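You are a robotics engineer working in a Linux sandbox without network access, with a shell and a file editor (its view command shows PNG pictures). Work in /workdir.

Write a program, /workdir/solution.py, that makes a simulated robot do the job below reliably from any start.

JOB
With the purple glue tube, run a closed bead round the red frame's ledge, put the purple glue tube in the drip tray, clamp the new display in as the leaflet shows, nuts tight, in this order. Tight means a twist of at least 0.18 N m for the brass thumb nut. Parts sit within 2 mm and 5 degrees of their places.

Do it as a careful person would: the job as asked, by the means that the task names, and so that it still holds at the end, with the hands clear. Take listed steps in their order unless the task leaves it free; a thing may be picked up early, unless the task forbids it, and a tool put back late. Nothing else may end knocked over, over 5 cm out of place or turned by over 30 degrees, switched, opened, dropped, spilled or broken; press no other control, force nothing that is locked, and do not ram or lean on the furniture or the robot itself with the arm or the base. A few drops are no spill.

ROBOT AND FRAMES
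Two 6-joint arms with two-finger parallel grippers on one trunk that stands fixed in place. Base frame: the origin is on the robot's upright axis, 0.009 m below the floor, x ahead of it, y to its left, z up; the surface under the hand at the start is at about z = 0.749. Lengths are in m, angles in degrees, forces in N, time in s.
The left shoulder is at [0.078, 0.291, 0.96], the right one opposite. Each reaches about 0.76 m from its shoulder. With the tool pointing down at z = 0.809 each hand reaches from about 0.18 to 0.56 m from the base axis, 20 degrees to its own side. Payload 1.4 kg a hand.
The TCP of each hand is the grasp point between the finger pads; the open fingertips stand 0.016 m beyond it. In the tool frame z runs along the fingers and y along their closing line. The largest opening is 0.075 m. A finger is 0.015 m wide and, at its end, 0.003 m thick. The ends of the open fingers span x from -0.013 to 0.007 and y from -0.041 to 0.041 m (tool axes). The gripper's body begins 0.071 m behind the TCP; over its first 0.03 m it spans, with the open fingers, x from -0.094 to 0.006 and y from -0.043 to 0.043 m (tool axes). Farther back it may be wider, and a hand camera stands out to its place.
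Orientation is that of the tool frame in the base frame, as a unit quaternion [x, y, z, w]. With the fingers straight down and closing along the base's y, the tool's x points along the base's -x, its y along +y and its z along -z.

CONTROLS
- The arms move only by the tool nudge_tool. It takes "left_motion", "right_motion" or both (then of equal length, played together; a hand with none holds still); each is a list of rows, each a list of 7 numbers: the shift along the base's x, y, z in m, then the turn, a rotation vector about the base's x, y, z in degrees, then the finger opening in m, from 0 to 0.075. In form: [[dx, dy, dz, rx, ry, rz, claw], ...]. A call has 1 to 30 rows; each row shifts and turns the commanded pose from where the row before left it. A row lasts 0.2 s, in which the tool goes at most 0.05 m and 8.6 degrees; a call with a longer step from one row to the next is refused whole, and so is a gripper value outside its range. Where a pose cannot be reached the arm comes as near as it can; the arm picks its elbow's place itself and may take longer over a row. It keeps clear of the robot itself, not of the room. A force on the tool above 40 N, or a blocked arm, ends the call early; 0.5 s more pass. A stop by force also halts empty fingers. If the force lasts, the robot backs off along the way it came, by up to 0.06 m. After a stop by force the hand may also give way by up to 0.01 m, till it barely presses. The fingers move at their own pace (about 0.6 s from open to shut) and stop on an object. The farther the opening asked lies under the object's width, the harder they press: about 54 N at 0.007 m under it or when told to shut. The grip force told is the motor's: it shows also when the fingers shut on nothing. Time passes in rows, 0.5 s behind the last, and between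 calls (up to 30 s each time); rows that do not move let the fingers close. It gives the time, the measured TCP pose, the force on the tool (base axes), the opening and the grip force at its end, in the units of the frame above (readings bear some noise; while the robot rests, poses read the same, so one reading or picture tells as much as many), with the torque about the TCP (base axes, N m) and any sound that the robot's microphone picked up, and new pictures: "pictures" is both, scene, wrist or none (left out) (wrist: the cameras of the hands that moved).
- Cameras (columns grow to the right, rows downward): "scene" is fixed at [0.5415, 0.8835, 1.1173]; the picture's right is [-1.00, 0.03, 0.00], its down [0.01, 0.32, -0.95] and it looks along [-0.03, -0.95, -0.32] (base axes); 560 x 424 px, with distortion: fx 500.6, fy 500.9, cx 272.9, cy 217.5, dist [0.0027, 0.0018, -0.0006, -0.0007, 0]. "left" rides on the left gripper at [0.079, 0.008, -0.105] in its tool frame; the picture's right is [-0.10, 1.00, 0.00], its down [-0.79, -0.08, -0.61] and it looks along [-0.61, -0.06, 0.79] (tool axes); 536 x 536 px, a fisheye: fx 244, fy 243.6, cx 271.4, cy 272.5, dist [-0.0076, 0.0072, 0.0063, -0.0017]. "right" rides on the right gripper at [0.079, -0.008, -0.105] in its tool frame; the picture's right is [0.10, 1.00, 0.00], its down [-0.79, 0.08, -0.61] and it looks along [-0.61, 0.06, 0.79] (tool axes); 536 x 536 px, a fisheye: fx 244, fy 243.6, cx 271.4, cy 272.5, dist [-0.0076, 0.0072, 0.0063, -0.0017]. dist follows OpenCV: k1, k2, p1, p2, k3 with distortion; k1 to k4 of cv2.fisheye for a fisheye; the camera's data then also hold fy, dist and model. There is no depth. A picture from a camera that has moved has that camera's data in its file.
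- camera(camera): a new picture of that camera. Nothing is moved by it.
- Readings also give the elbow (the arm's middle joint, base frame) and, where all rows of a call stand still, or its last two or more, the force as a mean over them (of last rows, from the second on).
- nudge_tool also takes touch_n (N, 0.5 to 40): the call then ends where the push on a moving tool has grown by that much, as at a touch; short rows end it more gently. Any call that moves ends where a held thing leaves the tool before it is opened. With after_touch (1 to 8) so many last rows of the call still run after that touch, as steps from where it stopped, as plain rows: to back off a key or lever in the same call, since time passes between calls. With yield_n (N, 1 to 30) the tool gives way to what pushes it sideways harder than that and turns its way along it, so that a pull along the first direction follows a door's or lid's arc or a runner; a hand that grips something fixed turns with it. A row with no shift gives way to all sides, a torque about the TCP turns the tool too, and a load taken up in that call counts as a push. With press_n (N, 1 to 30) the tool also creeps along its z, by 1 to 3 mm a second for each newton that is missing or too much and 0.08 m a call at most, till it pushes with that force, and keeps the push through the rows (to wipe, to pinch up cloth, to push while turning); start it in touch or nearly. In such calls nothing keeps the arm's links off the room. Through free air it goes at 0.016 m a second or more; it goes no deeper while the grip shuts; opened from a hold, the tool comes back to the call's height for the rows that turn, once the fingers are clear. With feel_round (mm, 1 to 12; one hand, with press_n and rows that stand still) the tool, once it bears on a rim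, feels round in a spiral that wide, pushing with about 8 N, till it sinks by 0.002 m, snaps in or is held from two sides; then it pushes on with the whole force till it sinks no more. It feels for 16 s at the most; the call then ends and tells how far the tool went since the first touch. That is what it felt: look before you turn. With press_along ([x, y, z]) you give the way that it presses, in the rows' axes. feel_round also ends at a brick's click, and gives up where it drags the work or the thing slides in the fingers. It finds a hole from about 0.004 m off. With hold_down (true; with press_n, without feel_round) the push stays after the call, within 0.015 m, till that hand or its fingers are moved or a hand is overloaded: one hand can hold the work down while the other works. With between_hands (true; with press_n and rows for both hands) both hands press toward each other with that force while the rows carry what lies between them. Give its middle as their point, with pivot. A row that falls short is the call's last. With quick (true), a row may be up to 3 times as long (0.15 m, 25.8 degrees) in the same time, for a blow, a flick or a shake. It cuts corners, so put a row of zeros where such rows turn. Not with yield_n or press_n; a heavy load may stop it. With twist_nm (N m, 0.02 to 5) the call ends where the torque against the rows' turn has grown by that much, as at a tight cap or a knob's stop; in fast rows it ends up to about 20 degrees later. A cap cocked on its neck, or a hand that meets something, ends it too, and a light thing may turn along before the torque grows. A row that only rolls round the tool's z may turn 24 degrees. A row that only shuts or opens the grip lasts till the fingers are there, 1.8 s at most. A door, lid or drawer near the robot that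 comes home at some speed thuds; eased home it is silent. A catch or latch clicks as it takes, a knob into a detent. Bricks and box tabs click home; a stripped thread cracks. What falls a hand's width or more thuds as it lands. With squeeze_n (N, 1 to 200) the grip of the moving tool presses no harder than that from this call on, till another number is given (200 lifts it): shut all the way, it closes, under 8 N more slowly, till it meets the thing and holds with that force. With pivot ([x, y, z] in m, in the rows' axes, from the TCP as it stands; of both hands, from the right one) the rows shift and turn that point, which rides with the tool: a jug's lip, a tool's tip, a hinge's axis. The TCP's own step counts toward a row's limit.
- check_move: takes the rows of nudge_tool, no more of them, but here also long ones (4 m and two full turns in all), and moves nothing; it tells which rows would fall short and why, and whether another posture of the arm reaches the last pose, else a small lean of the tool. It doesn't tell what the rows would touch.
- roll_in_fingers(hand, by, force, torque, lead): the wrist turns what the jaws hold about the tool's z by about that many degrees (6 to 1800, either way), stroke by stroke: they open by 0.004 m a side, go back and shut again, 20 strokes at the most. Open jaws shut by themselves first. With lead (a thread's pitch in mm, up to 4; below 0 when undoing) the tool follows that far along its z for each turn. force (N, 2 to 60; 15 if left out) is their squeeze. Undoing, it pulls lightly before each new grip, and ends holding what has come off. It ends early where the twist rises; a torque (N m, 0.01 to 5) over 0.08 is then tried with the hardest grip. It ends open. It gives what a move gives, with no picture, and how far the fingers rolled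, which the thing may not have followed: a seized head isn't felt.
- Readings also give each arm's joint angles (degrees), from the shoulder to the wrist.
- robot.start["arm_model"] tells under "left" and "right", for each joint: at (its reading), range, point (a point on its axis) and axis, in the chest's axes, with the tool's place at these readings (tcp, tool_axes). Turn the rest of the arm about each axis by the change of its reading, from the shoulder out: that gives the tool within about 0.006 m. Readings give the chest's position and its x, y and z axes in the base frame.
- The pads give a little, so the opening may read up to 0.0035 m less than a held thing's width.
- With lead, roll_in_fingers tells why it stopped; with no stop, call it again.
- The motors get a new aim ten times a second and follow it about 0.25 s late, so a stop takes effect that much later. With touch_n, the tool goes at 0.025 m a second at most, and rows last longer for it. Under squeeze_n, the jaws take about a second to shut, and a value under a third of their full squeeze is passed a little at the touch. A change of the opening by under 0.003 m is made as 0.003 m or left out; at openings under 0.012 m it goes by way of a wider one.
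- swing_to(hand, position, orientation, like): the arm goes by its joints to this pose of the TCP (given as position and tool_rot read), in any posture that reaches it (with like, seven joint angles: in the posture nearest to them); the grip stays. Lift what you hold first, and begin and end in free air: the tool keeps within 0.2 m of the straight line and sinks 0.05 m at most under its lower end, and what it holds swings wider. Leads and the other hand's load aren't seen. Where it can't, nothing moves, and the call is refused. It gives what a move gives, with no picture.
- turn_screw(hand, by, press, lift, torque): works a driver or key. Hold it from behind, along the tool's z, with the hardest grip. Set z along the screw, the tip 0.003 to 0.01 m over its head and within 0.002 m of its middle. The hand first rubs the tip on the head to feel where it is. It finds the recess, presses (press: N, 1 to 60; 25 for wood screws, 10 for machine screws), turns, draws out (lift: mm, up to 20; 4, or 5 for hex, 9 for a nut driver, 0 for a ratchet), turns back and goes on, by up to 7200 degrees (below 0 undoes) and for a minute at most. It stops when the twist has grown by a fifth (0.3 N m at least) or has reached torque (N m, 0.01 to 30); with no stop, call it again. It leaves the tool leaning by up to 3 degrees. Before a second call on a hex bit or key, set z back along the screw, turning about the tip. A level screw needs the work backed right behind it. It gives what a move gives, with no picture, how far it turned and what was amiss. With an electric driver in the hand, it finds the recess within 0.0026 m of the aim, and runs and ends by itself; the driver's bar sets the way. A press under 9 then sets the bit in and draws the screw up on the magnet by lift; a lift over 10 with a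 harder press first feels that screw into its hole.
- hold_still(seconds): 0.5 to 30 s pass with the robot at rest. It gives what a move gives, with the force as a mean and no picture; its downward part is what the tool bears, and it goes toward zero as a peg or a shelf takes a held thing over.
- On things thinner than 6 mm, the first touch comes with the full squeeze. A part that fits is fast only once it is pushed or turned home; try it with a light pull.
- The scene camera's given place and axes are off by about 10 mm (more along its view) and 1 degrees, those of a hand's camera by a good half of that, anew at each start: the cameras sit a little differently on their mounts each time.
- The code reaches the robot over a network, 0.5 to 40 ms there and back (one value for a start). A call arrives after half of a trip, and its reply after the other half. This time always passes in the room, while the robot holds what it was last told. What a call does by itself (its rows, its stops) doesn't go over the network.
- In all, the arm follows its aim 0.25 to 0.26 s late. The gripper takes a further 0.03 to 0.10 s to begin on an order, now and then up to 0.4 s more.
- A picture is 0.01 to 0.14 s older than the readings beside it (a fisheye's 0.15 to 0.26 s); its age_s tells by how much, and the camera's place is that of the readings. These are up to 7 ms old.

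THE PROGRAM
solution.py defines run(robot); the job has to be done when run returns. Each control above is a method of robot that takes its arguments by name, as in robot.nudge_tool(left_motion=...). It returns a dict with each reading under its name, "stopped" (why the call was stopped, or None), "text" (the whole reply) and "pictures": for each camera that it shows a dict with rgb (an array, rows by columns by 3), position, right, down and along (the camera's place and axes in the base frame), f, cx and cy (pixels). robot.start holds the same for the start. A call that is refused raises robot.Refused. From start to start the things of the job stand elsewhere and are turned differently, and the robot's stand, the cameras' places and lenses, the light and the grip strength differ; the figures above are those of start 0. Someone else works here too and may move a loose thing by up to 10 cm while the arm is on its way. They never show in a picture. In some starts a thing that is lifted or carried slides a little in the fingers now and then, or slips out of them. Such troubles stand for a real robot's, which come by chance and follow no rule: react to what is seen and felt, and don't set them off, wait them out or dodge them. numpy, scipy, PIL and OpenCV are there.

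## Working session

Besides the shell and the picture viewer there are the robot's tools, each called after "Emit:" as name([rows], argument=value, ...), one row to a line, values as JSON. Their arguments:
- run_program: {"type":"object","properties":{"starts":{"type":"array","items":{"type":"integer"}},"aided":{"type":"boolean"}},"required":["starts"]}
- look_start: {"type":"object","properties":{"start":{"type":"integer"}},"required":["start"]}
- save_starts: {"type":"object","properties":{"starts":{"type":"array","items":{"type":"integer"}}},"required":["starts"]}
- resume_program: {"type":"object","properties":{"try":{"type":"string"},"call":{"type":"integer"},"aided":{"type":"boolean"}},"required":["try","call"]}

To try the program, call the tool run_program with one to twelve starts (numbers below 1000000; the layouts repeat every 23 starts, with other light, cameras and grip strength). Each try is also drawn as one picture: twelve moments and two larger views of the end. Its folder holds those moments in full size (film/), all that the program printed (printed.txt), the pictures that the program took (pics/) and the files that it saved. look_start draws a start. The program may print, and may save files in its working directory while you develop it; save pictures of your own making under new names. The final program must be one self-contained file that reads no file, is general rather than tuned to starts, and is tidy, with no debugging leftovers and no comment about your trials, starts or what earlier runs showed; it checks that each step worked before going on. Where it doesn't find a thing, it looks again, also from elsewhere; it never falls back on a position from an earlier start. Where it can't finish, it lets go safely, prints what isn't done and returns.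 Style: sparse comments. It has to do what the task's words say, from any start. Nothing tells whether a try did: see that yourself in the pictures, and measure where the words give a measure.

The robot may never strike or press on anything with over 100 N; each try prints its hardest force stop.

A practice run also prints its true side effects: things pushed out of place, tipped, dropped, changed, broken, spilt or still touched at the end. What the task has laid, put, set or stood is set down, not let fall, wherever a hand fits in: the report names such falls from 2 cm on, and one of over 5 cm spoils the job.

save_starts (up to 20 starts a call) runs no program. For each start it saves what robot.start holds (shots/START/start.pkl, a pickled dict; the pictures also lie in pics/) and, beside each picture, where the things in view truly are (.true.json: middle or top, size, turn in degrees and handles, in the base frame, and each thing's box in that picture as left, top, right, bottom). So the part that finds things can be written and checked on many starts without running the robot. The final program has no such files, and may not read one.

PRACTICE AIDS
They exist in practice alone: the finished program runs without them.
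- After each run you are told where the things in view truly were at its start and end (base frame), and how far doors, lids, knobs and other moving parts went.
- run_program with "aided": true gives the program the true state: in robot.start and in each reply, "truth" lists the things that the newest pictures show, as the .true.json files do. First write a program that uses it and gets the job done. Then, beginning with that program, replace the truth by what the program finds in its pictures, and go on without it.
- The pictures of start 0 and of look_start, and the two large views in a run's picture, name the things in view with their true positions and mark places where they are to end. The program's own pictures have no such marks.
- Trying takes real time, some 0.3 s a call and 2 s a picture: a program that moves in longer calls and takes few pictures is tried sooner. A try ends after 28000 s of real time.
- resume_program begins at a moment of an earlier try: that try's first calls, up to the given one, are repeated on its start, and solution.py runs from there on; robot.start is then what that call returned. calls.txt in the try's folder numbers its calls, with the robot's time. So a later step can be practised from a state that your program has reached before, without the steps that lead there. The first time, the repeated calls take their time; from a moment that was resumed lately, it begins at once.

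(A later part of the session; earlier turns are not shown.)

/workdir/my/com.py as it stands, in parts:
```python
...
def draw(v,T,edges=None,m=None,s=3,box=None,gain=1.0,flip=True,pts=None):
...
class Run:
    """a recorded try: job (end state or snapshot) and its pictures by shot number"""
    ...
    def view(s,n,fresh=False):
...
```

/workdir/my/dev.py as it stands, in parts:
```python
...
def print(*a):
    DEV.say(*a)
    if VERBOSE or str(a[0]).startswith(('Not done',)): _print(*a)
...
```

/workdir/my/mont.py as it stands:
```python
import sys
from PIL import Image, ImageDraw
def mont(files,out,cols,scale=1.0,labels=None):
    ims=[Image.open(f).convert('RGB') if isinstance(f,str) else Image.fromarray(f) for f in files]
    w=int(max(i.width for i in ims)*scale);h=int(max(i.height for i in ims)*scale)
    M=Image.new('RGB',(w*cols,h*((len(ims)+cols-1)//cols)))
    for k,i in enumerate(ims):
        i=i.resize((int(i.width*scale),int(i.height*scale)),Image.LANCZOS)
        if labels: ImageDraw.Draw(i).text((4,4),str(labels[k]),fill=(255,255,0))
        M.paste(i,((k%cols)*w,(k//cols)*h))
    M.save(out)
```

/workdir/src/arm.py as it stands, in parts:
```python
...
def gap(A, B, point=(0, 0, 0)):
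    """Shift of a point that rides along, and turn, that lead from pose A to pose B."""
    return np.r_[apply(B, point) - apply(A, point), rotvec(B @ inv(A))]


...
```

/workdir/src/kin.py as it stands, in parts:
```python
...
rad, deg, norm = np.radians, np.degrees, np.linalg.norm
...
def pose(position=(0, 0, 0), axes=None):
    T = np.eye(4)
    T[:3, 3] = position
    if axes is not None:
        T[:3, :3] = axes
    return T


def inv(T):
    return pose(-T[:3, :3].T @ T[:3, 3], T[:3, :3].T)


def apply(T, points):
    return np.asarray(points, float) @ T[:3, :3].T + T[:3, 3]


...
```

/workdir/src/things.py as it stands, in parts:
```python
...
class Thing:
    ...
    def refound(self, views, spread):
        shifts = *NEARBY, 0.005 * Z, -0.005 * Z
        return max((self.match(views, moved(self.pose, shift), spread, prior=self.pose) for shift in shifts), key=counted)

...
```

Emit:
run_program(starts=[1055,1056,1077,1040,1021,1091,1039,1062,1002,1000,1093,1052], aided=true)

```text
start 1055: the program ran to its end; ended at 3361 s after 2409 calls; force stops 0; side effects: none; picture: runs/073_start1055/film.png
truly, at the start (base frame, m): purple glue tube middle [0.586, 0.061, 0.831], turned -1.0 degrees; red frame middle [0.426, 0.059, 0.758], turned 177.0 degrees; drip top [0.603, 0.24, 0.746], turned -99.0 degrees; new display middle [0.325, 0.275, 0.755], turned 173.0 degrees; rubber press pad middle [0.429, 0.264, 0.759], turned -97.0 degrees; clear press plate middle [0.581, -0.237, 0.769], turned 87.0 degrees; brass thumb nut middle [0.287, -0.01, 0.749], turned -90.0 degrees; brass thumb nut middle [0.537, -0.033, 0.749], turned -83.0 degrees; brass thumb nut middle [0.265, -0.118, 0.749], turned -2.0 degrees; brass thumb nut middle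 [0.357, -0.243, 0.755], turned -6.0 degrees; yellow lens brush middle [0.418, -0.487, 0.795], turned -93.0 degrees; cleaning caddy middle [0.308, -0.481, 0.759], turned -93.0 degrees; display rest middle [0.374, 0.27, 0.749], turned -96.0 degrees; teal mister middle [0.432, -0.407, 0.797], turned -93.0 degrees; orange squeegee middle [0.424, -0.562, 0.773], turned -73.0 degrees; red dust blower middle [0.528, -0.482, 0.801], turned -93.0 degrees
truly, at the end (base frame, m): purple glue tube middle [0.605, 0.224, 0.757], turned -20.0 degrees; red frame middle [0.426, 0.058, 0.758], turned 177.0 degrees; drip top [0.603, 0.24, 0.746], turned -99.0 degrees; new display middle [0.426, 0.058, 0.76], turned 177.0 degrees; rubber press pad middle [0.426, 0.059, 0.765], turned 87.0 degrees; clear press plate middle [0.425, 0.059, 0.787], turned 87.0 degrees; brass thumb nut middle [0.38, 0.127, 0.784], turned -30.0 degrees; brass thumb nut middle [0.473, -0.01, 0.784], turned -83.0 degrees; brass thumb nut middle [0.48, 0.122, 0.784], turned 41.0 degrees; brass thumb nut middle [0.373, -0.005, 0.784], turned -36.0 degrees; cleaning caddy middle [0.308, -0.481, 0.759], turned -93.0 degrees; yellow lens brush middle [0.418, -0.487, 0.795], turned -93.0 degrees; teal mister middle [0.432, -0.407, 0.797], turned -93.0 degrees; orange squeegee middle [0.424, -0.562, 0.773], turned -73.0 degrees; display rest middle [0.374, 0.27, 0.749], turned -96.0 degrees; red dust blower middle [0.528, -0.482, 0.801], turned -93.0 degrees
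0:88.0 1:88.0 2:1112.0 3:1153.7 4:1229.2 5:1359.9 6:1525.7 7:1647.9 8:1826.7 9:1929.9 10:2097.6 11:2193.5 12:2380.5 13:2494.4 14:2674.6 15:3339.4 16:3355.4 pics 399 cpu 382

start 1056: the program ran to its end; ended at 2074 s after 1592 calls; force stops 0; side effects: none; picture: runs/073_start1056/film.png
truly, at the start (base frame, m): purple glue tube middle [0.571, -0.009, 0.828], turned -19.0 degrees; red frame middle [0.411, 0.047, 0.754], turned -179.0 degrees; drip top [0.555, 0.175, 0.742], turned -73.0 degrees; new display middle [0.298, 0.295, 0.752], turned 179.0 degrees; rubber press pad middle [0.403, 0.293, 0.755], turned -91.0 degrees; clear press plate middle [0.541, -0.16, 0.769], turned 13.0 degrees; brass thumb nut middle [0.346, -0.326, 0.745], turned 74.0 degrees; brass thumb nut middle [0.286, -0.042, 0.745], turned 67.0 degrees; brass thumb nut middle [0.272, -0.234, 0.745], turned 43.0 degrees; brass thumb nut middle [0.314, 0.129, 0.745], turned 165.0 degrees; clamp rest middle [0.443, -0.187, 0.745], turned -93.0 degrees; display rest middle [0.348, 0.294, 0.745], turned -91.0 degrees; drip tray middle [0.555, 0.175, 0.747], turned -73.0 degrees; glue stand middle [0.571, -0.009, 0.769], turned -109.0 degrees; teal mister middle [0.448, -0.417, 0.793], turned -89.0 degrees; blue swab tube middle [0.548, -0.401, 0.779], turned -89.0 degrees
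truly, at the end (base frame, m): purple glue tube middle [0.539, 0.174, 0.753], turned 7.0 degrees; red frame middle [0.41, 0.047, 0.754], turned -179.0 degrees; drip top [0.555, 0.175, 0.742], turned -73.0 degrees; new display middle [0.411, 0.048, 0.756], turned -179.0 degrees; rubber press pad middle [0.411, 0.048, 0.762], turned 91.0 degrees; clear press plate middle [0.411, 0.048, 0.783], turned 91.0 degrees; brass thumb nut middle [0.346, -0.326, 0.745], turned 74.0 degrees; brass thumb nut middle [0.46, 0.114, 0.782], turned -30.0 degrees; brass thumb nut middle [0.272, -0.234, 0.745], turned 43.0 degrees; brass thumb nut middle [0.314, 0.129, 0.745], turned 165.0 degrees; yellow lens brush middle [0.439, -0.497, 0.791], turned -89.0 degrees; cleaning caddy middle [0.329, -0.499, 0.755], turned -89.0 degrees; teal mister middle [0.448, -0.417, 0.793], turned -89.0 degrees; orange squeegee middle [0.45, -0.572, 0.769], turned -69.0 degrees; display rest middle [0.348, 0.294, 0.745], turned -91.0 degrees; red dust blower middle [0.549, -0.486, 0.797], turned -89.0 degrees
Not done: thumb nut 2 onto its stud
0:94.8 1:94.8 2:971.6 3:1013.9 4:1095.7 5:1179.2 6:1457.9 7:1588.6 8:1755.4 9:2070.1 pics 349 cpu 215

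start 1077: the program ran to its end; ended at 3345 s after 2373 calls; force stops 0; side effects: none; picture: runs/073_start1077/film.png
truly, at the start (base frame, m): purple glue tube middle [0.575, 0.121, 0.836], turned 40.0 degrees; red frame middle [0.433, 0.157, 0.763], turned -173.0 degrees; drip top [0.605, 0.334, 0.751], turned -79.0 degrees; new display middle [0.316, 0.361, 0.761], turned -165.0 degrees; rubber press pad middle [0.418, 0.389, 0.764], turned -75.0 degrees; clear press plate middle [0.586, -0.134, 0.775], turned 152.0 degrees; brass thumb nut middle [0.36, 0.076, 0.754], turned 43.0 degrees; brass thumb nut middle [0.353, -0.215, 0.754], turned -68.0 degrees; brass thumb nut middle [0.456, -0.21, 0.754], turned -115.0 degrees; brass thumb nut middle [0.674, 0.051, 0.754], turned -118.0 degrees; display rest middle [0.364, 0.374, 0.754], turned -75.0 degrees; clamp rest middle [0.475, -0.075, 0.754], turned -83.0 degrees; glue stand middle [0.575, 0.121, 0.778], turned -50.0 degrees; drip tray middle [0.605, 0.334, 0.756], turned -79.0 degrees; teal mister middle [0.517, -0.302, 0.802], turned -83.0 degrees
truly, at the end (base frame, m): purple glue tube middle [0.609, 0.332, 0.762], turned 21.0 degrees; red frame middle [0.432, 0.156, 0.763], turned -173.0 degrees; drip top [0.605, 0.334, 0.751], turned -79.0 degrees; new display middle [0.432, 0.157, 0.765], turned -173.0 degrees; rubber press pad middle [0.433, 0.157, 0.77], turned -83.0 degrees; clear press plate middle [0.433, 0.157, 0.792], turned -83.0 degrees; brass thumb nut middle [0.375, 0.216, 0.79], turned -42.0 degrees; brass thumb nut middle [0.49, 0.097, 0.789], turned -118.0 degrees; brass thumb nut middle [0.391, 0.085, 0.79], turned -97.0 degrees; brass thumb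 nut middle [0.474, 0.228, 0.789], turned 143.0 degrees; display rest middle [0.364, 0.374, 0.754], turned -75.0 degrees; cleaning caddy middle [0.407, -0.395, 0.764], turned -83.0 degrees; yellow lens brush middle [0.516, -0.382, 0.8], turned -83.0 degrees; blue port board middle [0.427, 0.689, 0.763], turned -83.0 degrees; teal mister middle [0.517, -0.302, 0.802], turned -83.0 degrees; orange squeegee middle [0.535, -0.456, 0.778], turned -63.0 degrees
0:108.0 1:108.0 2:1036.3 3:1073.5 4:1158.7 5:1243.0 6:1394.3 7:1583.7 8:1765.8 9:1924.4 10:2100.0 11:2258.9 12:2451.0 13:2543.2 14:2721.2 15:3325.4 16:3340.2 pics 373 cpu 257

start 1040: the program ran to its end; ended at 3553 s after 2618 calls; force stops 0; side effects: none; picture: runs/073_start1040/film.png
truly, at the start (base frame, m): purple glue tube middle [0.708, 0.135, 0.831], turned -2.0 degrees; red frame middle [0.524, 0.126, 0.758], turned -178.0 degrees; drip top [0.682, 0.348, 0.746], turned -82.0 degrees; new display middle [0.414, 0.364, 0.755], turned -177.0 degrees; rubber press pad middle [0.519, 0.37, 0.759], turned -87.0 degrees; clear press plate middle [0.661, -0.105, 0.77], turned -121.0 degrees; brass thumb nut middle [0.43, 0.108, 0.749], turned 158.0 degrees; brass thumb nut middle [0.439, 0.043, 0.749], turned 52.0 degrees; brass thumb nut middle [0.365, -0.161, 0.749], turned 171.0 degrees; brass thumb nut middle [0.46, -0.269, 0.749], turned 162.0 degrees; cleaning caddy middle [0.453, -0.422, 0.759], turned -88.0 degrees; display rest middle [0.464, 0.367, 0.748], turned -87.0 degrees; yellow lens brush middle [0.563, -0.418, 0.794], turned -88.0 degrees; teal mister middle [0.57, -0.338, 0.796], turned -88.0 degrees; orange squeegee middle [0.575, -0.493, 0.773], turned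 -68.0 degrees; red dust blower middle [0.672, -0.405, 0.801], turned -88.0 degrees
truly, at the end (base frame, m): purple glue tube middle [0.681, 0.354, 0.757], turned -3.0 degrees; red frame middle [0.523, 0.126, 0.758], turned -178.0 degrees; drip top [0.682, 0.348, 0.746], turned -82.0 degrees; new display middle [0.523, 0.126, 0.76], turned -178.0 degrees; rubber press pad middle [0.523, 0.126, 0.765], turned -88.0 degrees; clear press plate middle [0.524, 0.126, 0.787], turned -88.0 degrees; brass thumb nut middle [0.472, 0.19, 0.784], turned 23.0 degrees; brass thumb nut middle [0.571, 0.193, 0.784], turned -59.0 degrees; brass thumb nut middle [0.576, 0.061, 0.784], turned -156.0 degrees; brass thumb nut middle [0.476, 0.058, 0.784], turned 108.0 degrees; cleaning caddy middle [0.453, -0.422, 0.759], turned -88.0 degrees; display rest middle [0.464, 0.367, 0.748], turned -87.0 degrees; yellow lens brush middle [0.563, -0.418, 0.794], turned -88.0 degrees; orange squeegee middle [0.575, -0.493, 0.773], turned -68.0 degrees; teal mister middle [0.57, -0.338, 0.796], turned -88.0 degrees
0:88.7 1:88.7 2:1010.1 3:1048.0 4:1134.4 5:1213.8 6:1337.7 7:1454.6 8:1694.5 9:1958.5 10:2139.5 11:2247.6 12:2483.1 13:2571.2 14:2754.7 15:3530.9 16:3546.2 pics 412 cpu 254

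start 1021: the program ran to its end; ended at 3583 s after 2637 calls; force stops 0; side effects: none; picture: runs/073_start1021/film.png
truly, at the start (base frame, m): purple glue tube middle [0.552, -0.051, 0.823], turned -33.0 degrees; red frame middle [0.432, -0.032, 0.75], turned 180.0 degrees; drip top [0.603, 0.196, 0.738], turned -96.0 degrees; new display middle [0.364, 0.206, 0.747], turned -178.0 degrees; rubber press pad middle [0.469, 0.209, 0.751], turned -88.0 degrees; clear press plate middle [0.519, -0.345, 0.761], turned -122.0 degrees; brass thumb nut middle [0.282, -0.022, 0.741], turned 50.0 degrees; brass thumb nut middle [0.288, -0.157, 0.741], turned 56.0 degrees; brass thumb nut middle [0.343, -0.096, 0.741], turned -27.0 degrees; brass thumb nut middle [0.544, -0.138, 0.741], turned 45.0 degrees; display rest middle [0.414, 0.207, 0.74], turned -88.0 degrees; clamp rest middle [0.447, -0.267, 0.74], turned -90.0 degrees; glue stand middle [0.552, -0.051, 0.765], turned -123.0 degrees; drip tray middle [0.603, 0.196, 0.743], turned -96.0 degrees
truly, at the end (base frame, m): purple glue tube middle [0.594, 0.204, 0.749], turned -22.0 degrees; red frame middle [0.432, -0.032, 0.75], turned 180.0 degrees; new display middle [0.432, -0.032, 0.752], turned 180.0 degrees; rubber press pad middle [0.433, -0.031, 0.757], turned -90.0 degrees; clear press plate middle [0.433, -0.031, 0.779], turned -90.0 degrees; brass thumb nut middle [0.382, 0.034, 0.776], turned 42.0 degrees; brass thumb nut middle [0.382, -0.098, 0.776], turned 38.0 degrees; brass thumb nut middle [0.482, 0.034, 0.776], turned -32.0 degrees; brass thumb nut middle [0.482, -0.098, 0.776], turned -6.0 degrees; cleaning caddy middle [0.341, -0.576, 0.751], turned -90.0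 degrees; teal mister middle [0.461, -0.497, 0.788], turned -90.0 degrees; yellow lens brush middle [0.451, -0.577, 0.786], turned -90.0 degrees; spares rest middle [0.491, 0.542, 0.74], turned -90.0 degrees; orange squeegee middle [0.461, -0.652, 0.765], turned -70.0 degrees; clamp rest middle [0.447, -0.267, 0.74], turned -90.0 degrees; display rest middle [0.414, 0.207, 0.74], turned -88.0 degrees
0:92.6 1:92.6 2:1053.3 3:1088.2 4:1170.8 5:1241.1 6:1818.8 7:1938.0 8:2126.3 9:2245.4 10:2423.2 11:2521.4 12:2713.4 13:2803.2 14:2984.6 15:3565.2 16:3575.1 pics 440 cpu 300

start 1091: the program ran to its end; ended at 3272 s after 2410 calls; force stops 0; side effects: none; picture: runs/073_start1091/film.png
truly, at the start (base frame, m): purple glue tube middle [0.628, 0.057, 0.82], turned -14.0 degrees; red frame middle [0.473, 0.112, 0.746], turned -176.0 degrees; drip top [0.63, 0.31, 0.734], turned -88.0 degrees; new display middle [0.392, 0.338, 0.744], turned -165.0 degrees; rubber press pad middle [0.493, 0.365, 0.747], turned -75.0 degrees; clear press plate middle [0.611, -0.19, 0.756], turned -84.0 degrees; brass thumb nut middle [0.486, -0.027, 0.743], turned -135.0 degrees; brass thumb nut middle [0.477, -0.134, 0.743], turned -28.0 degrees; brass thumb nut middle [0.391, -0.067, 0.743], turned 97.0 degrees; brass thumb nut middle [0.386, 0.02, 0.737], turned 166.0 degrees; cleaning caddy middle [0.425, -0.438, 0.747], turned -86.0 degrees; yellow lens brush middle [0.535, -0.429, 0.783], turned -86.0 degrees; teal mister middle [0.539, -0.349, 0.785], turned -86.0 degrees; orange squeegee middle [0.551, -0.503, 0.761], turned -66.0 degrees; display rest middle [0.44, 0.351, 0.737], turned -75.0 degrees; red dust blower middle [0.644, -0.411, 0.789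], turned -86.0 degrees
truly, at the end (base frame, m): purple glue tube middle [0.629, 0.306, 0.746], turned 15.0 degrees; red frame middle [0.473, 0.113, 0.746], turned -176.0 degrees; drip top [0.63, 0.31, 0.734], turned -88.0 degrees; new display middle [0.472, 0.113, 0.748], turned -176.0 degrees; rubber press pad middle [0.473, 0.112, 0.754], turned -86.0 degrees; clear press plate middle [0.474, 0.113, 0.775], turned -85.0 degrees; brass thumb nut middle [0.528, 0.05, 0.772], turned -105.0 degrees; brass thumb nut middle [0.429, 0.043, 0.773], turned -176.0 degrees; brass thumb nut middle [0.518, 0.182, 0.772], turned -41.0 degrees; brass thumb nut middle [0.418, 0.174, 0.773], turned -89.0 degrees; cleaning caddy middle [0.425, -0.438, 0.747], turned -86.0 degrees; yellow lens brush middle [0.535, -0.429, 0.783], turned -86.0 degrees; teal mister middle [0.539, -0.349, 0.785], turned -86.0 degrees; display rest middle [0.44, 0.351, 0.737], turned -75.0 degrees; orange squeegee middle [0.551, -0.503, 0.761], turned -66.0 degrees; blue port board middle [0.49, 0.644, 0.746], turned -86.0 degrees
0:93.5 1:93.5 2:1037.4 3:1074.5 4:1176.6 5:1277.9 6:1438.3 7:1581.2 8:1752.2 9:1865.9 10:2043.0 11:2137.8 12:2334.9 13:2514.2 14:2697.0 15:3251.9 16:3265.0 pics 410 cpu 249

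start 1039: the program ran to its end; ended at 3038 s after 2182 calls; force stops 0; side effects: none; picture: runs/073_start1039/film.png
truly, at the start (base frame, m): purple glue tube middle [0.542, 0.017, 0.831], turned -1.0 degrees; red frame middle [0.394, 0.083, 0.757], turned 176.0 degrees; drip top [0.555, 0.297, 0.746], turned -101.0 degrees; new display middle [0.314, 0.338, 0.755], turned 163.0 degrees; rubber press pad middle [0.414, 0.308, 0.759], turned -107.0 degrees; clear press plate middle [0.535, -0.144, 0.768], turned -100.0 degrees; brass thumb nut middle [0.3, 0.103, 0.749], turned 19.0 degrees; brass thumb nut middle [0.25, 0.117, 0.749], turned -174.0 degrees; brass thumb nut middle [0.293, -0.069, 0.755], turned 95.0 degrees; brass thumb nut middle [0.461, -0.297, 0.749], turned 115.0 degrees; yellow lens brush middle [0.379, -0.462, 0.794], turned -94.0 degrees; teal mister middle [0.394, -0.383, 0.796], turned -94.0 degrees; cleaning caddy middle [0.269, -0.455, 0.759], turned -94.0 degrees; display rest middle [0.361, 0.324, 0.748], turned -107.0 degrees; orange squeegee middle [0.384, -0.538, 0.773], turned -74.0 degrees; red dust blower middle [0.489, -0.459, 0.801], turned -94.0 degrees
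truly, at the end (base frame, m): purple glue tube middle [0.552, 0.302, 0.757], turned -25.0 degrees; red frame middle [0.394, 0.083, 0.757], turned 176.0 degrees; drip top [0.555, 0.297, 0.746], turned -101.0 degrees; new display middle [0.394, 0.084, 0.76], turned 176.0 degrees; rubber press pad middle [0.394, 0.084, 0.765], turned 87.0 degrees; clear press plate middle [0.395, 0.084, 0.786], turned -94.0 degrees; brass thumb nut middle [0.34, 0.02, 0.784], turned -14.0 degrees; brass thumb nut middle [0.348, 0.152, 0.784], turned 113.0 degrees; brass thumb nut middle [0.448, 0.146, 0.784], turned -114.0 degrees; brass thumb nut middle [0.44, 0.014, 0.784], turned 135.0 degrees; yellow lens brush middle [0.379, -0.462, 0.794], turned -94.0 degrees; cleaning caddy middle [0.269, -0.455, 0.759], turned -94.0 degrees; teal mister middle [0.394, -0.383, 0.796], turned -94.0 degrees; orange squeegee middle [0.384, -0.538, 0.773], turned -74.0 degrees; display rest middle [0.362, 0.324, 0.748], turned -107.0 degrees; red dust blower middle [0.489, -0.459, 0.801], turned -94.0 degrees
0:91.1 1:91.1 2:949.0 3:986.6 4:1066.0 5:1157.1 6:1279.4 7:1398.9 8:1567.8 9:1668.3 10:1846.4 11:1938.9 12:2122.3 13:2218.9 14:2396.3 15:3020.5 16:3032.9 pics 365 cpu 216

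start 1062: the program ran to its end; ended at 3111 s after 2161 calls; force stops 0; side effects: none; picture: runs/073_start1062/film.png
truly, at the start (base frame, m): purple glue tube middle [0.542, 0.017, 0.829], turned -1.0 degrees; red frame middle [0.394, 0.083, 0.755], turned 176.0 degrees; drip top [0.555, 0.297, 0.744], turned -101.0 degrees; new display middle [0.314, 0.338, 0.753], turned 163.0 degrees; rubber press pad middle [0.414, 0.308, 0.757], turned -107.0 degrees; clear press plate middle [0.535, -0.144, 0.766], turned -100.0 degrees; brass thumb nut middle [0.3, 0.103, 0.747], turned 19.0 degrees; brass thumb nut middle [0.25, 0.117, 0.747], turned -174.0 degrees; brass thumb nut middle [0.293, -0.069, 0.753], turned 95.0 degrees; brass thumb nut middle [0.461, -0.297, 0.747], turned 115.0 degrees; yellow lens brush middle [0.379, -0.462, 0.792], turned -94.0 degrees; teal mister middle [0.394, -0.383, 0.794], turned -94.0 degrees; cleaning caddy middle [0.269, -0.455, 0.757], turned -94.0 degrees; orange squeegee middle [0.384, -0.538, 0.771], turned -74.0 degrees; red dust blower middle [0.489, -0.459, 0.799], turned -94.0 degrees; display rest middle [0.361, 0.324, 0.746], turned -107.0 degrees
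truly, at the end (base frame, m): purple glue tube middle [0.551, 0.292, 0.755], turned -6.0 degrees; red frame middle [0.395, 0.083, 0.755], turned 176.0 degrees; drip top [0.555, 0.297, 0.744], turned -101.0 degrees; new display middle [0.394, 0.084, 0.758], turned 176.0 degrees; rubber press pad middle [0.394, 0.084, 0.763], turned 86.0 degrees; clear press plate middle [0.394, 0.084, 0.784], turned -94.0 degrees; brass thumb nut middle [0.34, 0.02, 0.782], turned -19.0 degrees; brass thumb nut middle [0.348, 0.152, 0.782], turned 113.0 degrees; brass thumb nut middle [0.448, 0.146, 0.782], turned -100.0 degrees; brass thumb nut middle [0.44, 0.014, 0.782], turned 172.0 degrees; yellow lens brush middle [0.379, -0.462, 0.792], turned -94.0 degrees; cleaning caddy middle [0.269, -0.455, 0.757], turned -94.0 degrees; teal mister middle [0.394, -0.383, 0.794], turned -94.0 degrees; orange squeegee middle [0.384, -0.538, 0.771], turned -74.0 degrees; display rest middle [0.361, 0.324, 0.746], turned -107.0 degrees; red dust blower middle [0.489, -0.459, 0.799], turned -94.0 degrees
0:95.5 1:95.5 2:982.9 3:1018.9 4:1115.0 5:1194.8 6:1336.5 7:1467.2 8:1640.2 9:1731.0 10:1904.0 11:2059.1 12:2239.4 13:2326.0 14:2503.4 15:3092.2 16:3105.9 pics 366 cpu 255

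start 1002: the program ran to its end; ended at 2180 s after 1606 calls; force stops 0; side effects: none; picture: runs/073_start1002/film.png
truly, at the start (base frame, m): purple glue tube middle [0.566, -0.026, 0.823], turned 4.0 degrees; red frame middle [0.398, 0.06, 0.749], turned 175.0 degrees; drip top [0.568, 0.156, 0.737], turned -78.0 degrees; new display middle [0.309, 0.308, 0.747], turned 174.0 degrees; rubber press pad middle [0.413, 0.297, 0.75], turned -96.0 degrees; clear press plate middle [0.525, -0.179, 0.764], turned -12.0 degrees; brass thumb nut middle [0.292, -0.316, 0.74], turned -32.0 degrees; brass thumb nut middle [0.266, 0.088, 0.74], turned -88.0 degrees; brass thumb nut middle [0.247, -0.174, 0.74], turned -141.0 degrees; brass thumb nut middle [0.402, -0.088, 0.746], turned -110.0 degrees; clamp rest middle [0.443, -0.163, 0.74], turned -95.0 degrees; display rest middle [0.359, 0.303, 0.74], turned -96.0 degrees; glue stand middle [0.566, -0.026, 0.764], turned -86.0 degrees; teal mister middle [0.385, -0.406, 0.788], turned -95.0 degrees; drip tray middle [0.568, 0.156, 0.742], turned -78.0 degrees; blue swab tube middle [0.486, -0.4, 0.774], turned -95.0 degrees
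truly, at the end (base frame, m): purple glue tube middle [0.563, 0.159, 0.749], turned -4.0 degrees; red frame middle [0.398, 0.06, 0.749], turned 175.0 degrees; drip top [0.568, 0.156, 0.737], turned -78.0 degrees; new display middle [0.398, 0.06, 0.751], turned 174.0 degrees; rubber press pad middle [0.398, 0.06, 0.757], turned 85.0 degrees; clear press plate middle [0.398, 0.061, 0.778], turned 85.0 degrees; brass thumb nut middle [0.342, -0.001, 0.777], turned -37.0 degrees; brass thumb nut middle [0.266, 0.088, 0.74], turned -88.0 degrees; brass thumb nut middle [0.239, -0.159, 0.747], turned -140.0 degrees; brass thumb nut middle [0.454, 0.121, 0.777], turned 32.0 degrees; yellow lens brush middle [0.367, -0.484, 0.786], turned -95.0 degrees; cleaning caddy middle [0.258, -0.474, 0.75], turned -95.0 degrees; teal mister middle [0.385, -0.406, 0.788], turned -95.0 degrees; orange squeegee middle [0.37, -0.56, 0.764], turned -75.0 degrees; display rest middle [0.359, 0.303, 0.74], turned -96.0 degrees; red dust blower middle [0.478, -0.485, 0.792], turned -95.0 degrees
Not done: thumb nut 3 onto its stud
0:90.7 1:90.7 2:949.6 3:992.8 4:1104.7 5:1192.4 6:1321.3 7:1434.5 8:1600.7 9:1863.2 10:2049.5 11:2147.0 pics 366 cpu 304

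start 1000: the program ran to its end; ended at 3183 s after 2303 calls; force stops 0; side effects: none; picture: runs/073_start1000/film.png
truly, at the start (base frame, m): purple glue tube middle [0.564, 0.116, 0.833], turned 2.0 degrees; red frame middle [0.435, 0.145, 0.759], turned -177.0 degrees; drip top [0.638, 0.289, 0.747], turned -87.0 degrees; new display middle [0.374, 0.383, 0.757], turned -173.0 degrees; rubber press pad middle [0.478, 0.396, 0.76], turned -83.0 degrees; clear press plate middle [0.53, -0.164, 0.771], turned 103.0 degrees; brass thumb nut middle [0.277, -0.043, 0.75], turned 131.0 degrees; brass thumb nut middle [0.521, 0.005, 0.751], turned -101.0 degrees; brass thumb nut middle [0.312, 0.075, 0.75], turned 142.0 degrees; cleaning caddy middle [0.37, -0.404, 0.76], turned -87.0 degrees; yellow lens brush middle [0.48, -0.399, 0.796], turned -87.0 degrees; teal mister middle [0.486, -0.318, 0.798], turned -87.0 degrees; orange squeegee middle [0.493, -0.473, 0.774], turned -67.0 degrees; display rest middle [0.424, 0.389, 0.75], turned -83.0 degrees; red dust blower middle [0.589, -0.384, 0.802], turned -87.0 degrees; blue swab tube middle [0.585, -0.299, 0.784], turned -87.0 degrees
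truly, at the end (base frame, m): purple glue tube middle [0.633, 0.297, 0.758], turned -11.0 degrees; red frame middle [0.434, 0.145, 0.759], turned -177.0 degrees; drip top [0.637, 0.289, 0.747], turned -86.0 degrees; new display middle [0.434, 0.145, 0.761], turned -177.0 degrees; rubber press pad middle [0.434, 0.145, 0.767], turned 93.0 degrees; clear press plate middle [0.436, 0.146, 0.788], turned 93.0 degrees; brass thumb nut middle [0.388, 0.077, 0.786], turned -100.0 degrees; brass thumb nut middle [0.488, 0.081, 0.785], turned -151.0 degrees; brass thumb nut middle [0.482, 0.213, 0.785], turned -37.0 degrees; brass thumb nut middle [0.382, 0.209, 0.786], turned -58.0 degrees; cleaning caddy middle [0.37, -0.404, 0.76], turned -87.0 degrees; display rest middle [0.424, 0.389, 0.75], turned -83.0 degrees; yellow lens brush middle [0.48, -0.399, 0.796], turned -87.0 degrees; orange squeegee middle [0.493, -0.473, 0.774], turned -67.0 degrees; teal mister middle [0.486, -0.318, 0.798], turned -87.0 degrees; blue port board middle [0.468, 0.676, 0.759], turned -87.0 degrees
0:92.0 1:92.0 2:950.6 3:990.2 4:1091.9 5:1168.2 6:1300.5 7:1526.6 8:1700.5 9:1798.1 10:1977.6 11:2157.3 12:2342.7 13:2435.8 14:2610.4 15:3162.4 16:3176.2 pics 376 cpu 253

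start 1093: the program ran to its end; ended at 3880 s after 2773 calls; force stops 0; side effects: none; picture: runs/073_start1093/film.png
truly, at the start (base frame, m): purple glue tube middle [0.706, 0.037, 0.821], turned 16.0 degrees; red frame middle [0.508, 0.063, 0.748], turned 173.0 degrees; drip top [0.694, 0.295, 0.736], turned 87.0 degrees; new display middle [0.451, 0.308, 0.745], turned 170.0 degrees; rubber press pad middle [0.555, 0.291, 0.749], turned -100.0 degrees; clear press plate middle [0.647, -0.187, 0.758], turned 144.0 degrees; brass thumb nut middle [0.421, 0.055, 0.739], turned 1.0 degrees; brass thumb nut middle [0.341, -0.039, 0.739], turned 144.0 degrees; brass thumb nut middle [0.404, -0.231, 0.745], turned -87.0 degrees; brass thumb nut middle [0.521, -0.308, 0.739], turned 93.0 degrees; clamp rest middle [0.501, -0.167, 0.738], turned -100.0 degrees; display rest middle [0.5, 0.3, 0.738], turned -100.0 degrees; teal mister middle [0.485, -0.402, 0.786], turned -97.0 degrees; cleaning caddy middle [0.357, -0.468, 0.749], turned -97.0 degrees; blue swab tube middle [0.586, -0.399, 0.773], turned -97.0 degrees
truly, at the end (base frame, m): purple glue tube middle [0.691, 0.284, 0.747], turned 5.0 degrees; red frame middle [0.508, 0.063, 0.748], turned 173.0 degrees; drip top [0.688, 0.289, 0.736], turned 85.0 degrees; new display middle [0.508, 0.063, 0.75], turned 173.0 degrees; rubber press pad middle [0.508, 0.064, 0.755], turned 83.0 degrees; clear press plate middle [0.507, 0.064, 0.777], turned -97.0 degrees; brass thumb nut middle [0.565, 0.123, 0.774], turned -28.0 degrees; brass thumb nut middle [0.466, 0.134, 0.774], turned 146.0 degrees; brass thumb nut middle [0.451, 0.003, 0.774], turned -24.0 degrees; brass thumb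 nut middle [0.55, -0.008, 0.774], turned 124.0 degrees; cleaning caddy middle [0.357, -0.468, 0.749], turned -97.0 degrees; yellow lens brush middle [0.466, -0.481, 0.784], turned -97.0 degrees; teal mister middle [0.485, -0.402, 0.786], turned -97.0 degrees; orange squeegee middle [0.467, -0.556, 0.763], turned -77.0 degrees; display rest middle [0.5, 0.3, 0.738], turned -100.0 degrees; red dust blower middle [0.576, -0.483, 0.791], turned -97.0 degrees
0:94.8 1:94.8 2:1196.8 3:1238.3 4:1361.0 5:1460.0 6:1709.5 7:1899.4 8:2113.4 9:2200.7 10:2392.0 11:2513.7 12:2749.8 13:2841.7 14:3013.6 15:3859.3 16:3874.6 pics 396 cpu 259

start 1052: the program ran to its end; ended at 3507 s after 2562 calls; force stops 0; side effects: none; picture: runs/073_start1052/film.png
truly, at the start (base frame, m): purple glue tube middle [0.671, -0.072, 0.824], turned -5.0 degrees; red frame middle [0.487, -0.005, 0.75], turned -178.0 degrees; drip top [0.643, 0.126, 0.739], turned 82.0 degrees; new display middle [0.386, 0.244, 0.748], turned 176.0 degrees; rubber press pad middle [0.491, 0.236, 0.752], turned -94.0 degrees; clear press plate middle [0.464, -0.222, 0.764], turned -91.0 degrees; brass thumb nut middle [0.407, 0.017, 0.744], turned -108.0 degrees; brass thumb nut middle [0.397, -0.372, 0.742], turned 88.0 degrees; brass thumb nut middle [0.399, 0.075, 0.742], turned 113.0 degrees; brass thumb nut middle [0.387, -0.092, 0.742], turned -61.0 degrees; display rest middle [0.436, 0.24, 0.741], turned -94.0 degrees; clamp rest middle [0.581, -0.258, 0.741], turned -89.0 degrees; drip tray middle [0.643, 0.126, 0.744], turned 82.0 degrees; glue stand middle [0.671, -0.072, 0.766], turned -95.0 degrees
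truly, at the end (base frame, m): purple glue tube middle [0.638, 0.131, 0.75], turned -20.0 degrees; red frame middle [0.487, -0.005, 0.75], turned -177.0 degrees; drip top [0.643, 0.126, 0.739], turned 82.0 degrees; new display middle [0.487, -0.005, 0.752], turned -177.0 degrees; rubber press pad middle [0.486, -0.004, 0.758], turned -87.0 degrees; clear press plate middle [0.487, -0.004, 0.779], turned -88.0 degrees; brass thumb nut middle [0.434, 0.059, 0.777], turned -139.0 degrees; brass thumb nut middle [0.54, -0.069, 0.777], turned 29.0 degrees; brass thumb nut middle [0.534, 0.063, 0.777], turned 120.0 degrees; brass thumb nut middle [0.44, -0.073, 0.777], turned -48.0 degrees; cleaning caddy middle [0.42, -0.553, 0.752], turned -88.0 degrees; teal mister middle [0.537, -0.468, 0.789], turned -88.0 degrees; yellow lens brush middle [0.53, -0.548, 0.787], turned -88.0 degrees; display rest middle [0.436, 0.24, 0.741], turned -94.0 degrees; orange squeegee middle [0.544, -0.623, 0.766], turned -68.0 degrees; spares rest middle [0.519, 0.571, 0.741], turned -88.0 degrees
0:97.5 1:97.5 2:1258.8 3:1297.9 4:1409.0 5:1473.4 6:1635.8 7:1736.1 8:1926.6 9:2037.1 10:2215.7 11:2296.8 12:2510.5 13:2646.3 14:2830.2 15:3487.3 16:3497.0 pics 398 cpu 243
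```

```bash
cd /workdir && for d in runs/073_*; do echo "${d#*start}: $(grep -h 'Setback:' $d/detail.txt | sed 's/Setback: the //' | tr '\n' ' ' | cut -c1-520)"; done; echo; awk '/== step 8/{f=1} f' runs/073_start1056/detail.txt | cut -c1-175 | head -60
```

```text
1000: 
1002: [309] thumb nut slipped out of the fingers. [350] thumb nut is not where it was. [366] Setback: no hand can get at the thumb nut. [366] Setback: no hand can get at the thumb nut. [366] Setback: no hand can get at the thumb nut. [366] Setback: no hand can get at the thumb nut. [366] Setback: no hand can get at the thumb nut. [366] Setback: no hand can get at the thumb nut. [366] Setback: no hand can get at the thumb nut. 
1021: [322] press plate does not come to rest over its place. 
1039: 
1040: [302] Setback: a move of the left arm was cut short (stopped in row 4 (left hand): the held thing left the tool; the commanded pose is now the measured one). 
1052: 
1055: [22] glue tube slipped out of the fingers. [30] glue tube slipped out of the fingers. [240] Setback: a move of the right arm was cut short (out of reach). [259] rubber pad slipped out of the fingers. 
1056: [307] thumb nut is not where it was. [313] thumb nut is not where it was. [319] thumb nut is not where it was. [325] thumb nut is not where it was. [331] thumb nut is not where it was. [337] thumb nut is not where it was. [343] thumb nut is not where it was. [349] thumb nut is not where it was. 
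1062: 
1077: 
1091: 
1093: 

[305] == step 8 thumb nut 1 down to the plate True 1755.4 cpu 174
[305] choose thumb nut right cost 0.3 q [ 27.  17.  55.  14.   1. -50.] tilt 0 b 0.0 u 0.1 s 0
[307] refit thumb nut 36 0.38 False d [ 3.6  3.5  0.2 -0.4  2.4 -0. ] at [-139.4 -278.1  -12.7   -0.4    2.3    1.4] col [74. 77.] ERR [ 4.7  0.5 -0.7]
[307] Setback: the thumb nut is not where it was.
[311] spot thumb nut 211 0.54 True d [ 0.   0.   0.   3.3 -0.   0. ] at [-142.  -279.3  -10.8    3.3    0.     1.5] col [74. 77.] ERR [ 1.9 -1.2  1.2]
[311] choose thumb nut right cost 0.3 q [ 27.  17.  54.  15.   1. -50.] tilt 0 b 0.0 u 0.1 s 0
[313] refit thumb nut 29 0.30 False d [ 1.8  1.1  0.   3.6 10.3 -0. ] at [-140.2 -278.2  -10.8    3.5   10.4    1.5] col [74. 77.] ERR [ 4.9 -0.1  1.1]
[313] Setback: the thumb nut is not where it was.
[317] spot thumb nut 211 0.55 True d [ 0.   0.   0.   1.9  2.6 -0. ] at [-142.5 -279.4  -10.7    1.9    2.6    1.5] col [69. 76.] ERR [ 1.7 -1.1  1.3]
[317] choose thumb nut right cost 0.3 q [ 27.  17.  54.  15.   1. -50.] tilt 0 b 0.0 u 0.1 s 0
[319] refit thumb nut 31 0.26 False d [ 2.4  0.5  0.1  6.8 10.4 -0. ] at [-140.1 -278.9  -10.6    6.7   10.5    1.5] col [69. 76.] ERR [ 5.  -1.2  1.2]
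[319] Setback: the thumb nut is not where it was.
[323] spot thumb nut 220 0.57 True d [ 0.   0.   0.   2.6  1.5 -0. ] at [-142.4 -279.8  -10.6    2.6    1.6    1.5] col [74. 77.] ERR [ 1.7 -1.6  1.4]
[323] choose thumb nut right cost 0.3 q [ 27.  17.  54.  15.   1. -50.] tilt 0 b 0.0 u 0.1 s 0
[325] refit thumb nut 16 0.17 False d [ 1.3  6.6 -0.1 -2.1  1.1 -0. ] at [-141.3 -273.1  -10.7   -2.1    1.1    1.5] col [74. 77.] ERR [2.8 5.7 1.3]
[325] Setback: the thumb nut is not where it was.
[329] spot thumb nut 216 0.56 True d [ 0.   0.   0.   2.7  1.5 -0. ] at [-142.6 -279.6  -10.5    2.6    1.5    1.5] col [74. 78.] ERR [ 1.5 -1.4  1.4]
[329] choose thumb nut right cost 0.3 q [ 27.  17.  54.  15.   1. -50.] tilt 0 b 0.0 u 0.1 s 0
[331] refit thumb nut 32 0.33 False d [ 0.9  1.7 -0.   5.4  7.1  0. ] at [-141.7 -277.9  -10.6    5.3    7.2    1.5] col [74. 78.] ERR [ 3.1 -0.   1.4]
[331] Setback: the thumb nut is not where it was.
[335] spot thumb nut 204 0.53 True d [ 0.   0.   0.   2.4  0.9 -0. ] at [-142.4 -279.4  -11.     2.4    0.9    1.5] col [64. 75.] ERR [ 1.6 -1.2  1. ]
[335] choose thumb nut right cost 0.3 q [ 27.  17.  54.  15.   1. -50.] tilt 0 b 0.0 u 0.1 s 0
[337] refit thumb nut 37 0.38 False d [ 0.1  2.3  0.1 -3.1 -1.1 -0. ] at [-142.4 -277.1  -10.8   -3.1   -1.1    1.5] col [64. 75.] ERR [1.4 1.8 1.1]
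[337] Setback: the thumb nut is not where it was.
[341] spot thumb nut 218 0.56 True d [ 0.   0.   0.   3.   0.8 -0. ] at [-142.3 -279.5  -10.6    3.     0.8    1.5] col [75. 77.] ERR [ 1.7 -1.3  1.4]
[341] choose thumb nut right cost 0.3 q [ 27.  17.  54.  15.   1. -50.] tilt 0 b 0.0 u 0.1 s 0
[343] refit thumb nut 36 0.38 False d [ 0.1  2.1  0.1 -0.8  1.  -0. ] at [-142.2 -277.4  -10.5   -0.8    1.     1.5] col [75. 77.] ERR [1.8 1.2 1.5]
[343] Setback: the thumb nut is not where it was.
[347] spot thumb nut 205 0.53 True d [ 0.   0.   0.   3.2  1.7 -0. ] at [-142.3 -279.2  -10.9    3.2    1.7    1.5] col [75. 76.] ERR [ 1.8 -1.1  1.1]
[347] choose thumb nut right cost 0.3 q [ 27.  17.  54.  15.   1. -50.] tilt 0 b 0.0 u 0.1 s 0
[349] refit thumb nut 29 0.25 False d [ 2.3 -1.8  0.1 12.4 13.7 -0. ] at [-140.  -281.   -10.8   12.2   13.8    1.5] col [75. 76.] ERR [ 5.6 -3.9  0.9]
[349] Setback: the thumb nut is not where it was.
[349] == step 9 thumb nut 2 onto its stud False 2070.1 cpu 215
[349] Not done: thumb nut 2 onto its stud
```

```bash
cd /workdir && awk '/== step 10/{f=1} f' runs/073_start1002/detail.txt | cut -c1-175 | head -32; grep -n "def nut_edges" -B6 -A22 src/parts.py
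```

```text
[348] == step 10 thumb nut 2 down to the plate True 2049.5 cpu 245
[348] shunt 6 right [  0.    0.  100.   28.4  16.4  74.6]
[350] refit thumb nut 34 0.29 False d [-5.9  0.2 -2.6  2.1 10.6 18.8] at [ 305.1 -415.9   42.8   31.1   61.6  -78.9] col [71. 86.] ERR [ 446.5 -189.8   44. ]
[350] Setback: the thumb nut is not where it was.
[366] spot thumb nut 276 0.52 True d [0. 0. 0. 0. 0. 0.] at [ 305.1 -422.    43.8   18.5   40.5  -16.7] col [67. 77.] ERR [ 448.5 -192.7   46.8]
[366] Setback: no hand can get at the thumb nut.
[366] Setback: no hand can get at the thumb nut.
[366] Setback: no hand can get at the thumb nut.
[366] Setback: no hand can get at the thumb nut.
[366] Setback: no hand can get at the thumb nut.
[366] Setback: no hand can get at the thumb nut.
[366] Setback: no hand can get at the thumb nut.
[366] == step 11 thumb nut 3 onto its stud False 2147.0 cpu 304
[366] Not done: thumb nut 3 onto its stud
30-
31-
32-def plate_edges(eye):
33-    return np.concatenate([SHEET_EDGES, outline(KNOB, eye, LIGHT)])
34-
35-
36:def nut_edges(eye):
37-    steep = unit(eye - 0.009 * Z)[2]
38-    wall, hub = outline(NUT_SOLID, eye, -BRASS), outline(NUT_HUB, eye, -BRASS, spacing=0.001)
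39-    behind = (wall["at"][:, 2] - 0.009) * np.sign(steep) < 0.003
40-    head = np.concatenate([NUT_FACES[int(steep > 0)], wall[behind & (abs(steep) < 0.85)]])
41-    if abs(steep) > 0.5:
42-        return head
43-    beside = (abs(head["at"] @ unit(np.cross(Z, eye))) > 0.006) | (head["at"][:, 2] > 0.005)
44-    return np.concatenate([head[beside], hub[hub["at"][:, 2] < 0.001]])
45-
46-
47-TRAY_EDGES = loop(rounded(109.8, 42.3, 17, 12) * MM, np.array([-0.7, 0.85, -0.5]), spacing=0.005)
48-STAND_FOOT = drum((0, 35), (4, 35))
49-STAND_CUP = drum((5, 19.5), (62, 19.5))
50-
51-
52-def stand_edges(eye):
53-    cup = outline(STAND_CUP, eye, GREEN, spacing=0.003)
54-    return np.concatenate([outline(STAND_FOOT, eye, GREEN, spacing=0.003), cup[abs(cup["at"][:, 2] - 0.045) < 0.016],
55-                           loop(circle(0.017, 0.062), LIGHT, spacing=0.003)])
```

```bash
cd /workdir && grep -n "^\[30[5-9]\]\|^\[31[0-9]\]\|^\[32[0-9]\]" runs/073_start1002/detail.txt | grep -v "anchor\|stroke" | cut -c1-190 | head -24; grep "spot thumb" runs/073_start1002/detail.txt | head -5| cut -c1-190; sed -n 1,30p src/parts.py; cat > my/n1.py <<'E'
import sys; sys.path.insert(0,'my')
from com import *
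r=Run('073_start1056');job=r.job;ims=[]
nut=min(job.nuts,key=lambda n:norm(n.pose[:2,3]-apply(job.press.pose,[-.142,-.279,0])[:2]))
for n in (306,307,308,309,310,311,312,313):
    v=r.view(n);f=nut.refound([v],(6,6,1,3,3,.01));print(n,f.count,round(f.support,2),gap(nut.pose,f.pose)[:3]*1000,(v.pose[:3,3]-nut.centre)*1000)
    ims.append(draw(v,inv(v.pose)@f.pose,nut.edges,s=4,box=100,gain=1.5))
cv2.imwrite('my/m0.png',np.vstack([np.hstack(ims[:4]),np.hstack(ims[4:])])[...,::-1])
E
python my/n1.py
```

```text
791:[305] gauge thumb nut 72 0.74 True d [-0.1  0.1  0.6 -0.   0.  -0. ] at [49.9 66.1 25.3 -0.   0.   3.1] col [91. 91.] ERR [-0.6  0.5  0.3]
792:[305] == step 8 thumb nut 1 down to the plate True 1600.7 cpu 179
793:[305] choose thumb nut right cost 0.3 q [ 38.  25.  45.  23.   1. -36.] tilt 0 b 0.0 u 0.1 s 0
794:[307] refit thumb nut 70 1.00 True d [-1.7  1.1  0.8 -2.3  2.5  0. ] at [-129.8 -247.3  -11.6   -2.4    2.5    3.2] col [101. 101.] ERR [ 0.5 -0.8  0.4]
795:[308] refit thumb nut 54 0.77 True d [ 2.8  0.8  1.2  0.7 -0.2  0.1] at [-127.  -246.4  -10.4    0.7   -0.2    3.2] col [102. 103.] ERR [ 3.  -0.2  1.6]
796:[308] votes [-0.   0.3 -0.5 -0.3 -0.4  0.9  0.   0.   0. ] ERR [ 3.  -0.1  1.6]
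797:[309] refit thumb nut 71 0.75 True d [-0.3  0.1  0.2  0.2 -0.1  0.1] at [-127.4 -246.3  -10.3    0.2   -0.1    3.3] col [100. 103.] ERR [ 2.7 -0.   1.7]
798:[309] votes [0. 0. 0.] ERR [ 2.7 -0.   1.7]
799:[309] clasped 0.0253 9.8
800:[309] gripped thumb nut 0.0250 31.1
801:[309]    >> stopped in row 10 (right hand): the held thing left the tool; the commanded pose is now the measured one
802:[309] Setback: the thumb nut slipped out of the fingers.
803:[325] spot thumb nut 293 0.50 True d [0. 0. 0. 0. 0. 0.] at [ 311.1 -415.8   45.5   48.    48.1  -90.9] col [71. 86.] ERR [383.3 -38.1  54. ]
804:[325] choose thumb nut right cost 0.3 q [  3.  26.  44.  24.   0. -42.] tilt 0 b 0.0 u 0.1 s 0
805:[327] refit thumb nut 70 1.00 True d [-2.6  1.6  1.   1.   4.5  0. ] at [ -72.6 -384.9  -12.2    0.9    4.5    3.4] col [102. 102.] ERR [ 0.7 -1.1 -0.2]
806:[328] refit thumb nut 60 0.86 True d [ 3.7 -0.2  1.5  0.5 -0.4  0.1] at [ -68.9 -384.8  -10.6    0.5   -0.4    3.5] col [102. 104.] ERR [ 3.9 -1.1  1.4]
807:[328] votes [-0.   0.4 -0.7 -0.9 -0.4  1.5  0.   0.   0. ] ERR [ 3.9 -1.   1.4]
808:[329] refit thumb nut 66 0.68 True d [-0.8 -0.3  0.1  0.  -0.1  0. ] at [ -69.7 -385.2  -10.5    0.    -0.1    3.5] col [102. 105.] ERR [ 3.1 -1.4  1.5]
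809:[329] votes [0. 0. 0.] ERR [ 3.1 -1.4  1.5]
810:[329] clasped 0.0250 5.4
811:[329] gripped thumb nut 0.0245 30.4
812:[329] bring cost 0.1 [39. 44. -4. 54.  2. 73.]
[18] spot thumb nut 362 0.81 True d [ 0.   0.   0.  -3.  -3.2 -0.1] at [-132.5   15.   -12.8   -3.    -3.3    3.1] col [89. 99.] ERR [ 1.  -1.  -0.8]
[18] spot thumb nut 353 0.77 True d [ 0.   0.   0.  -5.  -9.1 -0.4] at [  19.8 -147.7   -6.9   -4.8   -9.2    3.1] col [89. 99.] ERR [ 1.7 -0.1 -1. ]
[18] spot thumb nut 386 0.73 True d [ 0.   0.   0.  -8.3 -0.7 -0.1] at [-128.1 -248.4  -12.5   -8.3   -0.9    3.1] col [89. 99.] ERR [ 1.8 -1.1 -0.5]
[18] spot thumb nut 335 0.63 True d [  0.    0.    0.  -11.8  -2.2  -0.2] at [ -70.  -386.3  -13.2  -11.7   -2.5    3.1] col [89. 99.] ERR [ 2.5 -1.1 -1.3]
[325] spot thumb nut 293 0.50 True d [0. 0. 0. 0. 0. 0.] at [ 311.1 -415.8   45.5   48.    48.1  -90.9] col [71. 86.] ERR [383.3 -38.1  54. ]


# --------------------------------------------------------------- the parts

def drum(*rows, centre=(0, 0)):
    return np.concatenate([circle(radius, z, centre) for z, radius in rows]) * MM


ORANGE = np.array([0.8, -0.3, -0.5])
BRASS = np.array([0.9, -0.1, -0.8])
DISPLAY_SOLID = np.r_[rounded(34, 76.5, 0, 8), rounded(34, 76.5, 3, 8)] * MM
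DISPLAY_EDGES = np.concatenate([
    loop(rounded(33.86, 76.43, 3, 7.94) * MM, (1, 0, 0), drop=0.0025, spacing=0.003),
    loop(np.array([[11, 57.86, 3], [0, 70.56, 3], [-11, 57.86, 3]]) * MM, -RED)])
PAD_SOLID = box((-28, 28), (-72, 72), (0, 8)) * MM
SHEET = box((-62, 62), (-84, 84), (0, 8)) * MM
SHEET_SIDES = [box(xs, ys, (0, 8)) * MM for s in (1, -1) for xs, ys in (((60 * s, 63 * s), (-84, 84)), ((-62, 62), (82 * s, 85 * s)))]
KNOB = drum((17.6, 12.1), (19.6, 14.8), (32.4, 14.8), (34.4, 13))
SHEET_EDGES = np.concatenate([loop(rounded(61.9, 83.8, 8) * MM, LIGHT, kind=EITHER, drop=0.0075, spacing=0.003),
                              *(loop(circle(0.00386, 0.008, stud), LIGHT, kind=EITHER) for stud in STUDS)])
NUT_SOLID = drum((3.7, 12.2), (4.7, 12.55), (13, 12.55), (14, 12.25))
NUT_HUB = drum((0.2, 7.9), (3.7, 7.9))
NUT_FACES = [np.concatenate([loop(circle(0.01235, rim), -BRASS, spacing=0.0015), loop(circle(0.0029, hole), BRASS, spacing=0.001)])
             for rim, hole in ((0.004, 0), (0.0137, 0.014))]


def pad_edges(eye, half_width):
    shape, top = (loop(rounded(half_width, 71.83, 8) * MM, -ORANGE, drop=drop, spacing=0.003) for drop in (0.0075, 0))
    return np.concatenate([shape, top[((eye - top["at"]) * top["out"]).sum(1) > 0.25 * abs(eye[2])]])

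306 82 0.86 [-0.6   0.84  0.14] [-22.71 124.19 135.29]
307 36 0.38 [ 1.02  1.77 -0.01] [-156.21   52.97  159.72]
308 87 0.9 [2.34 1.95 0.24] [-177.83   66.73  212.45]
309 79 0.81 [ 0.09 -0.41  0.36] [ 124.55 -109.21  234.56]
310 73 0.75 [-2.94 -1.59  0.38] [ 83.71 156.95 229.39]
311 82 0.85 [ 0.54 -0.48  0.21] [ -98.08 -165.87  214.23]
312 74 0.76 [-0.93  0.21  0.11] [-19.78 125.27 140.44]
313 22 0.23 [1.85 1.62 0.03] [-157.32   52.2   159.6 ]
```

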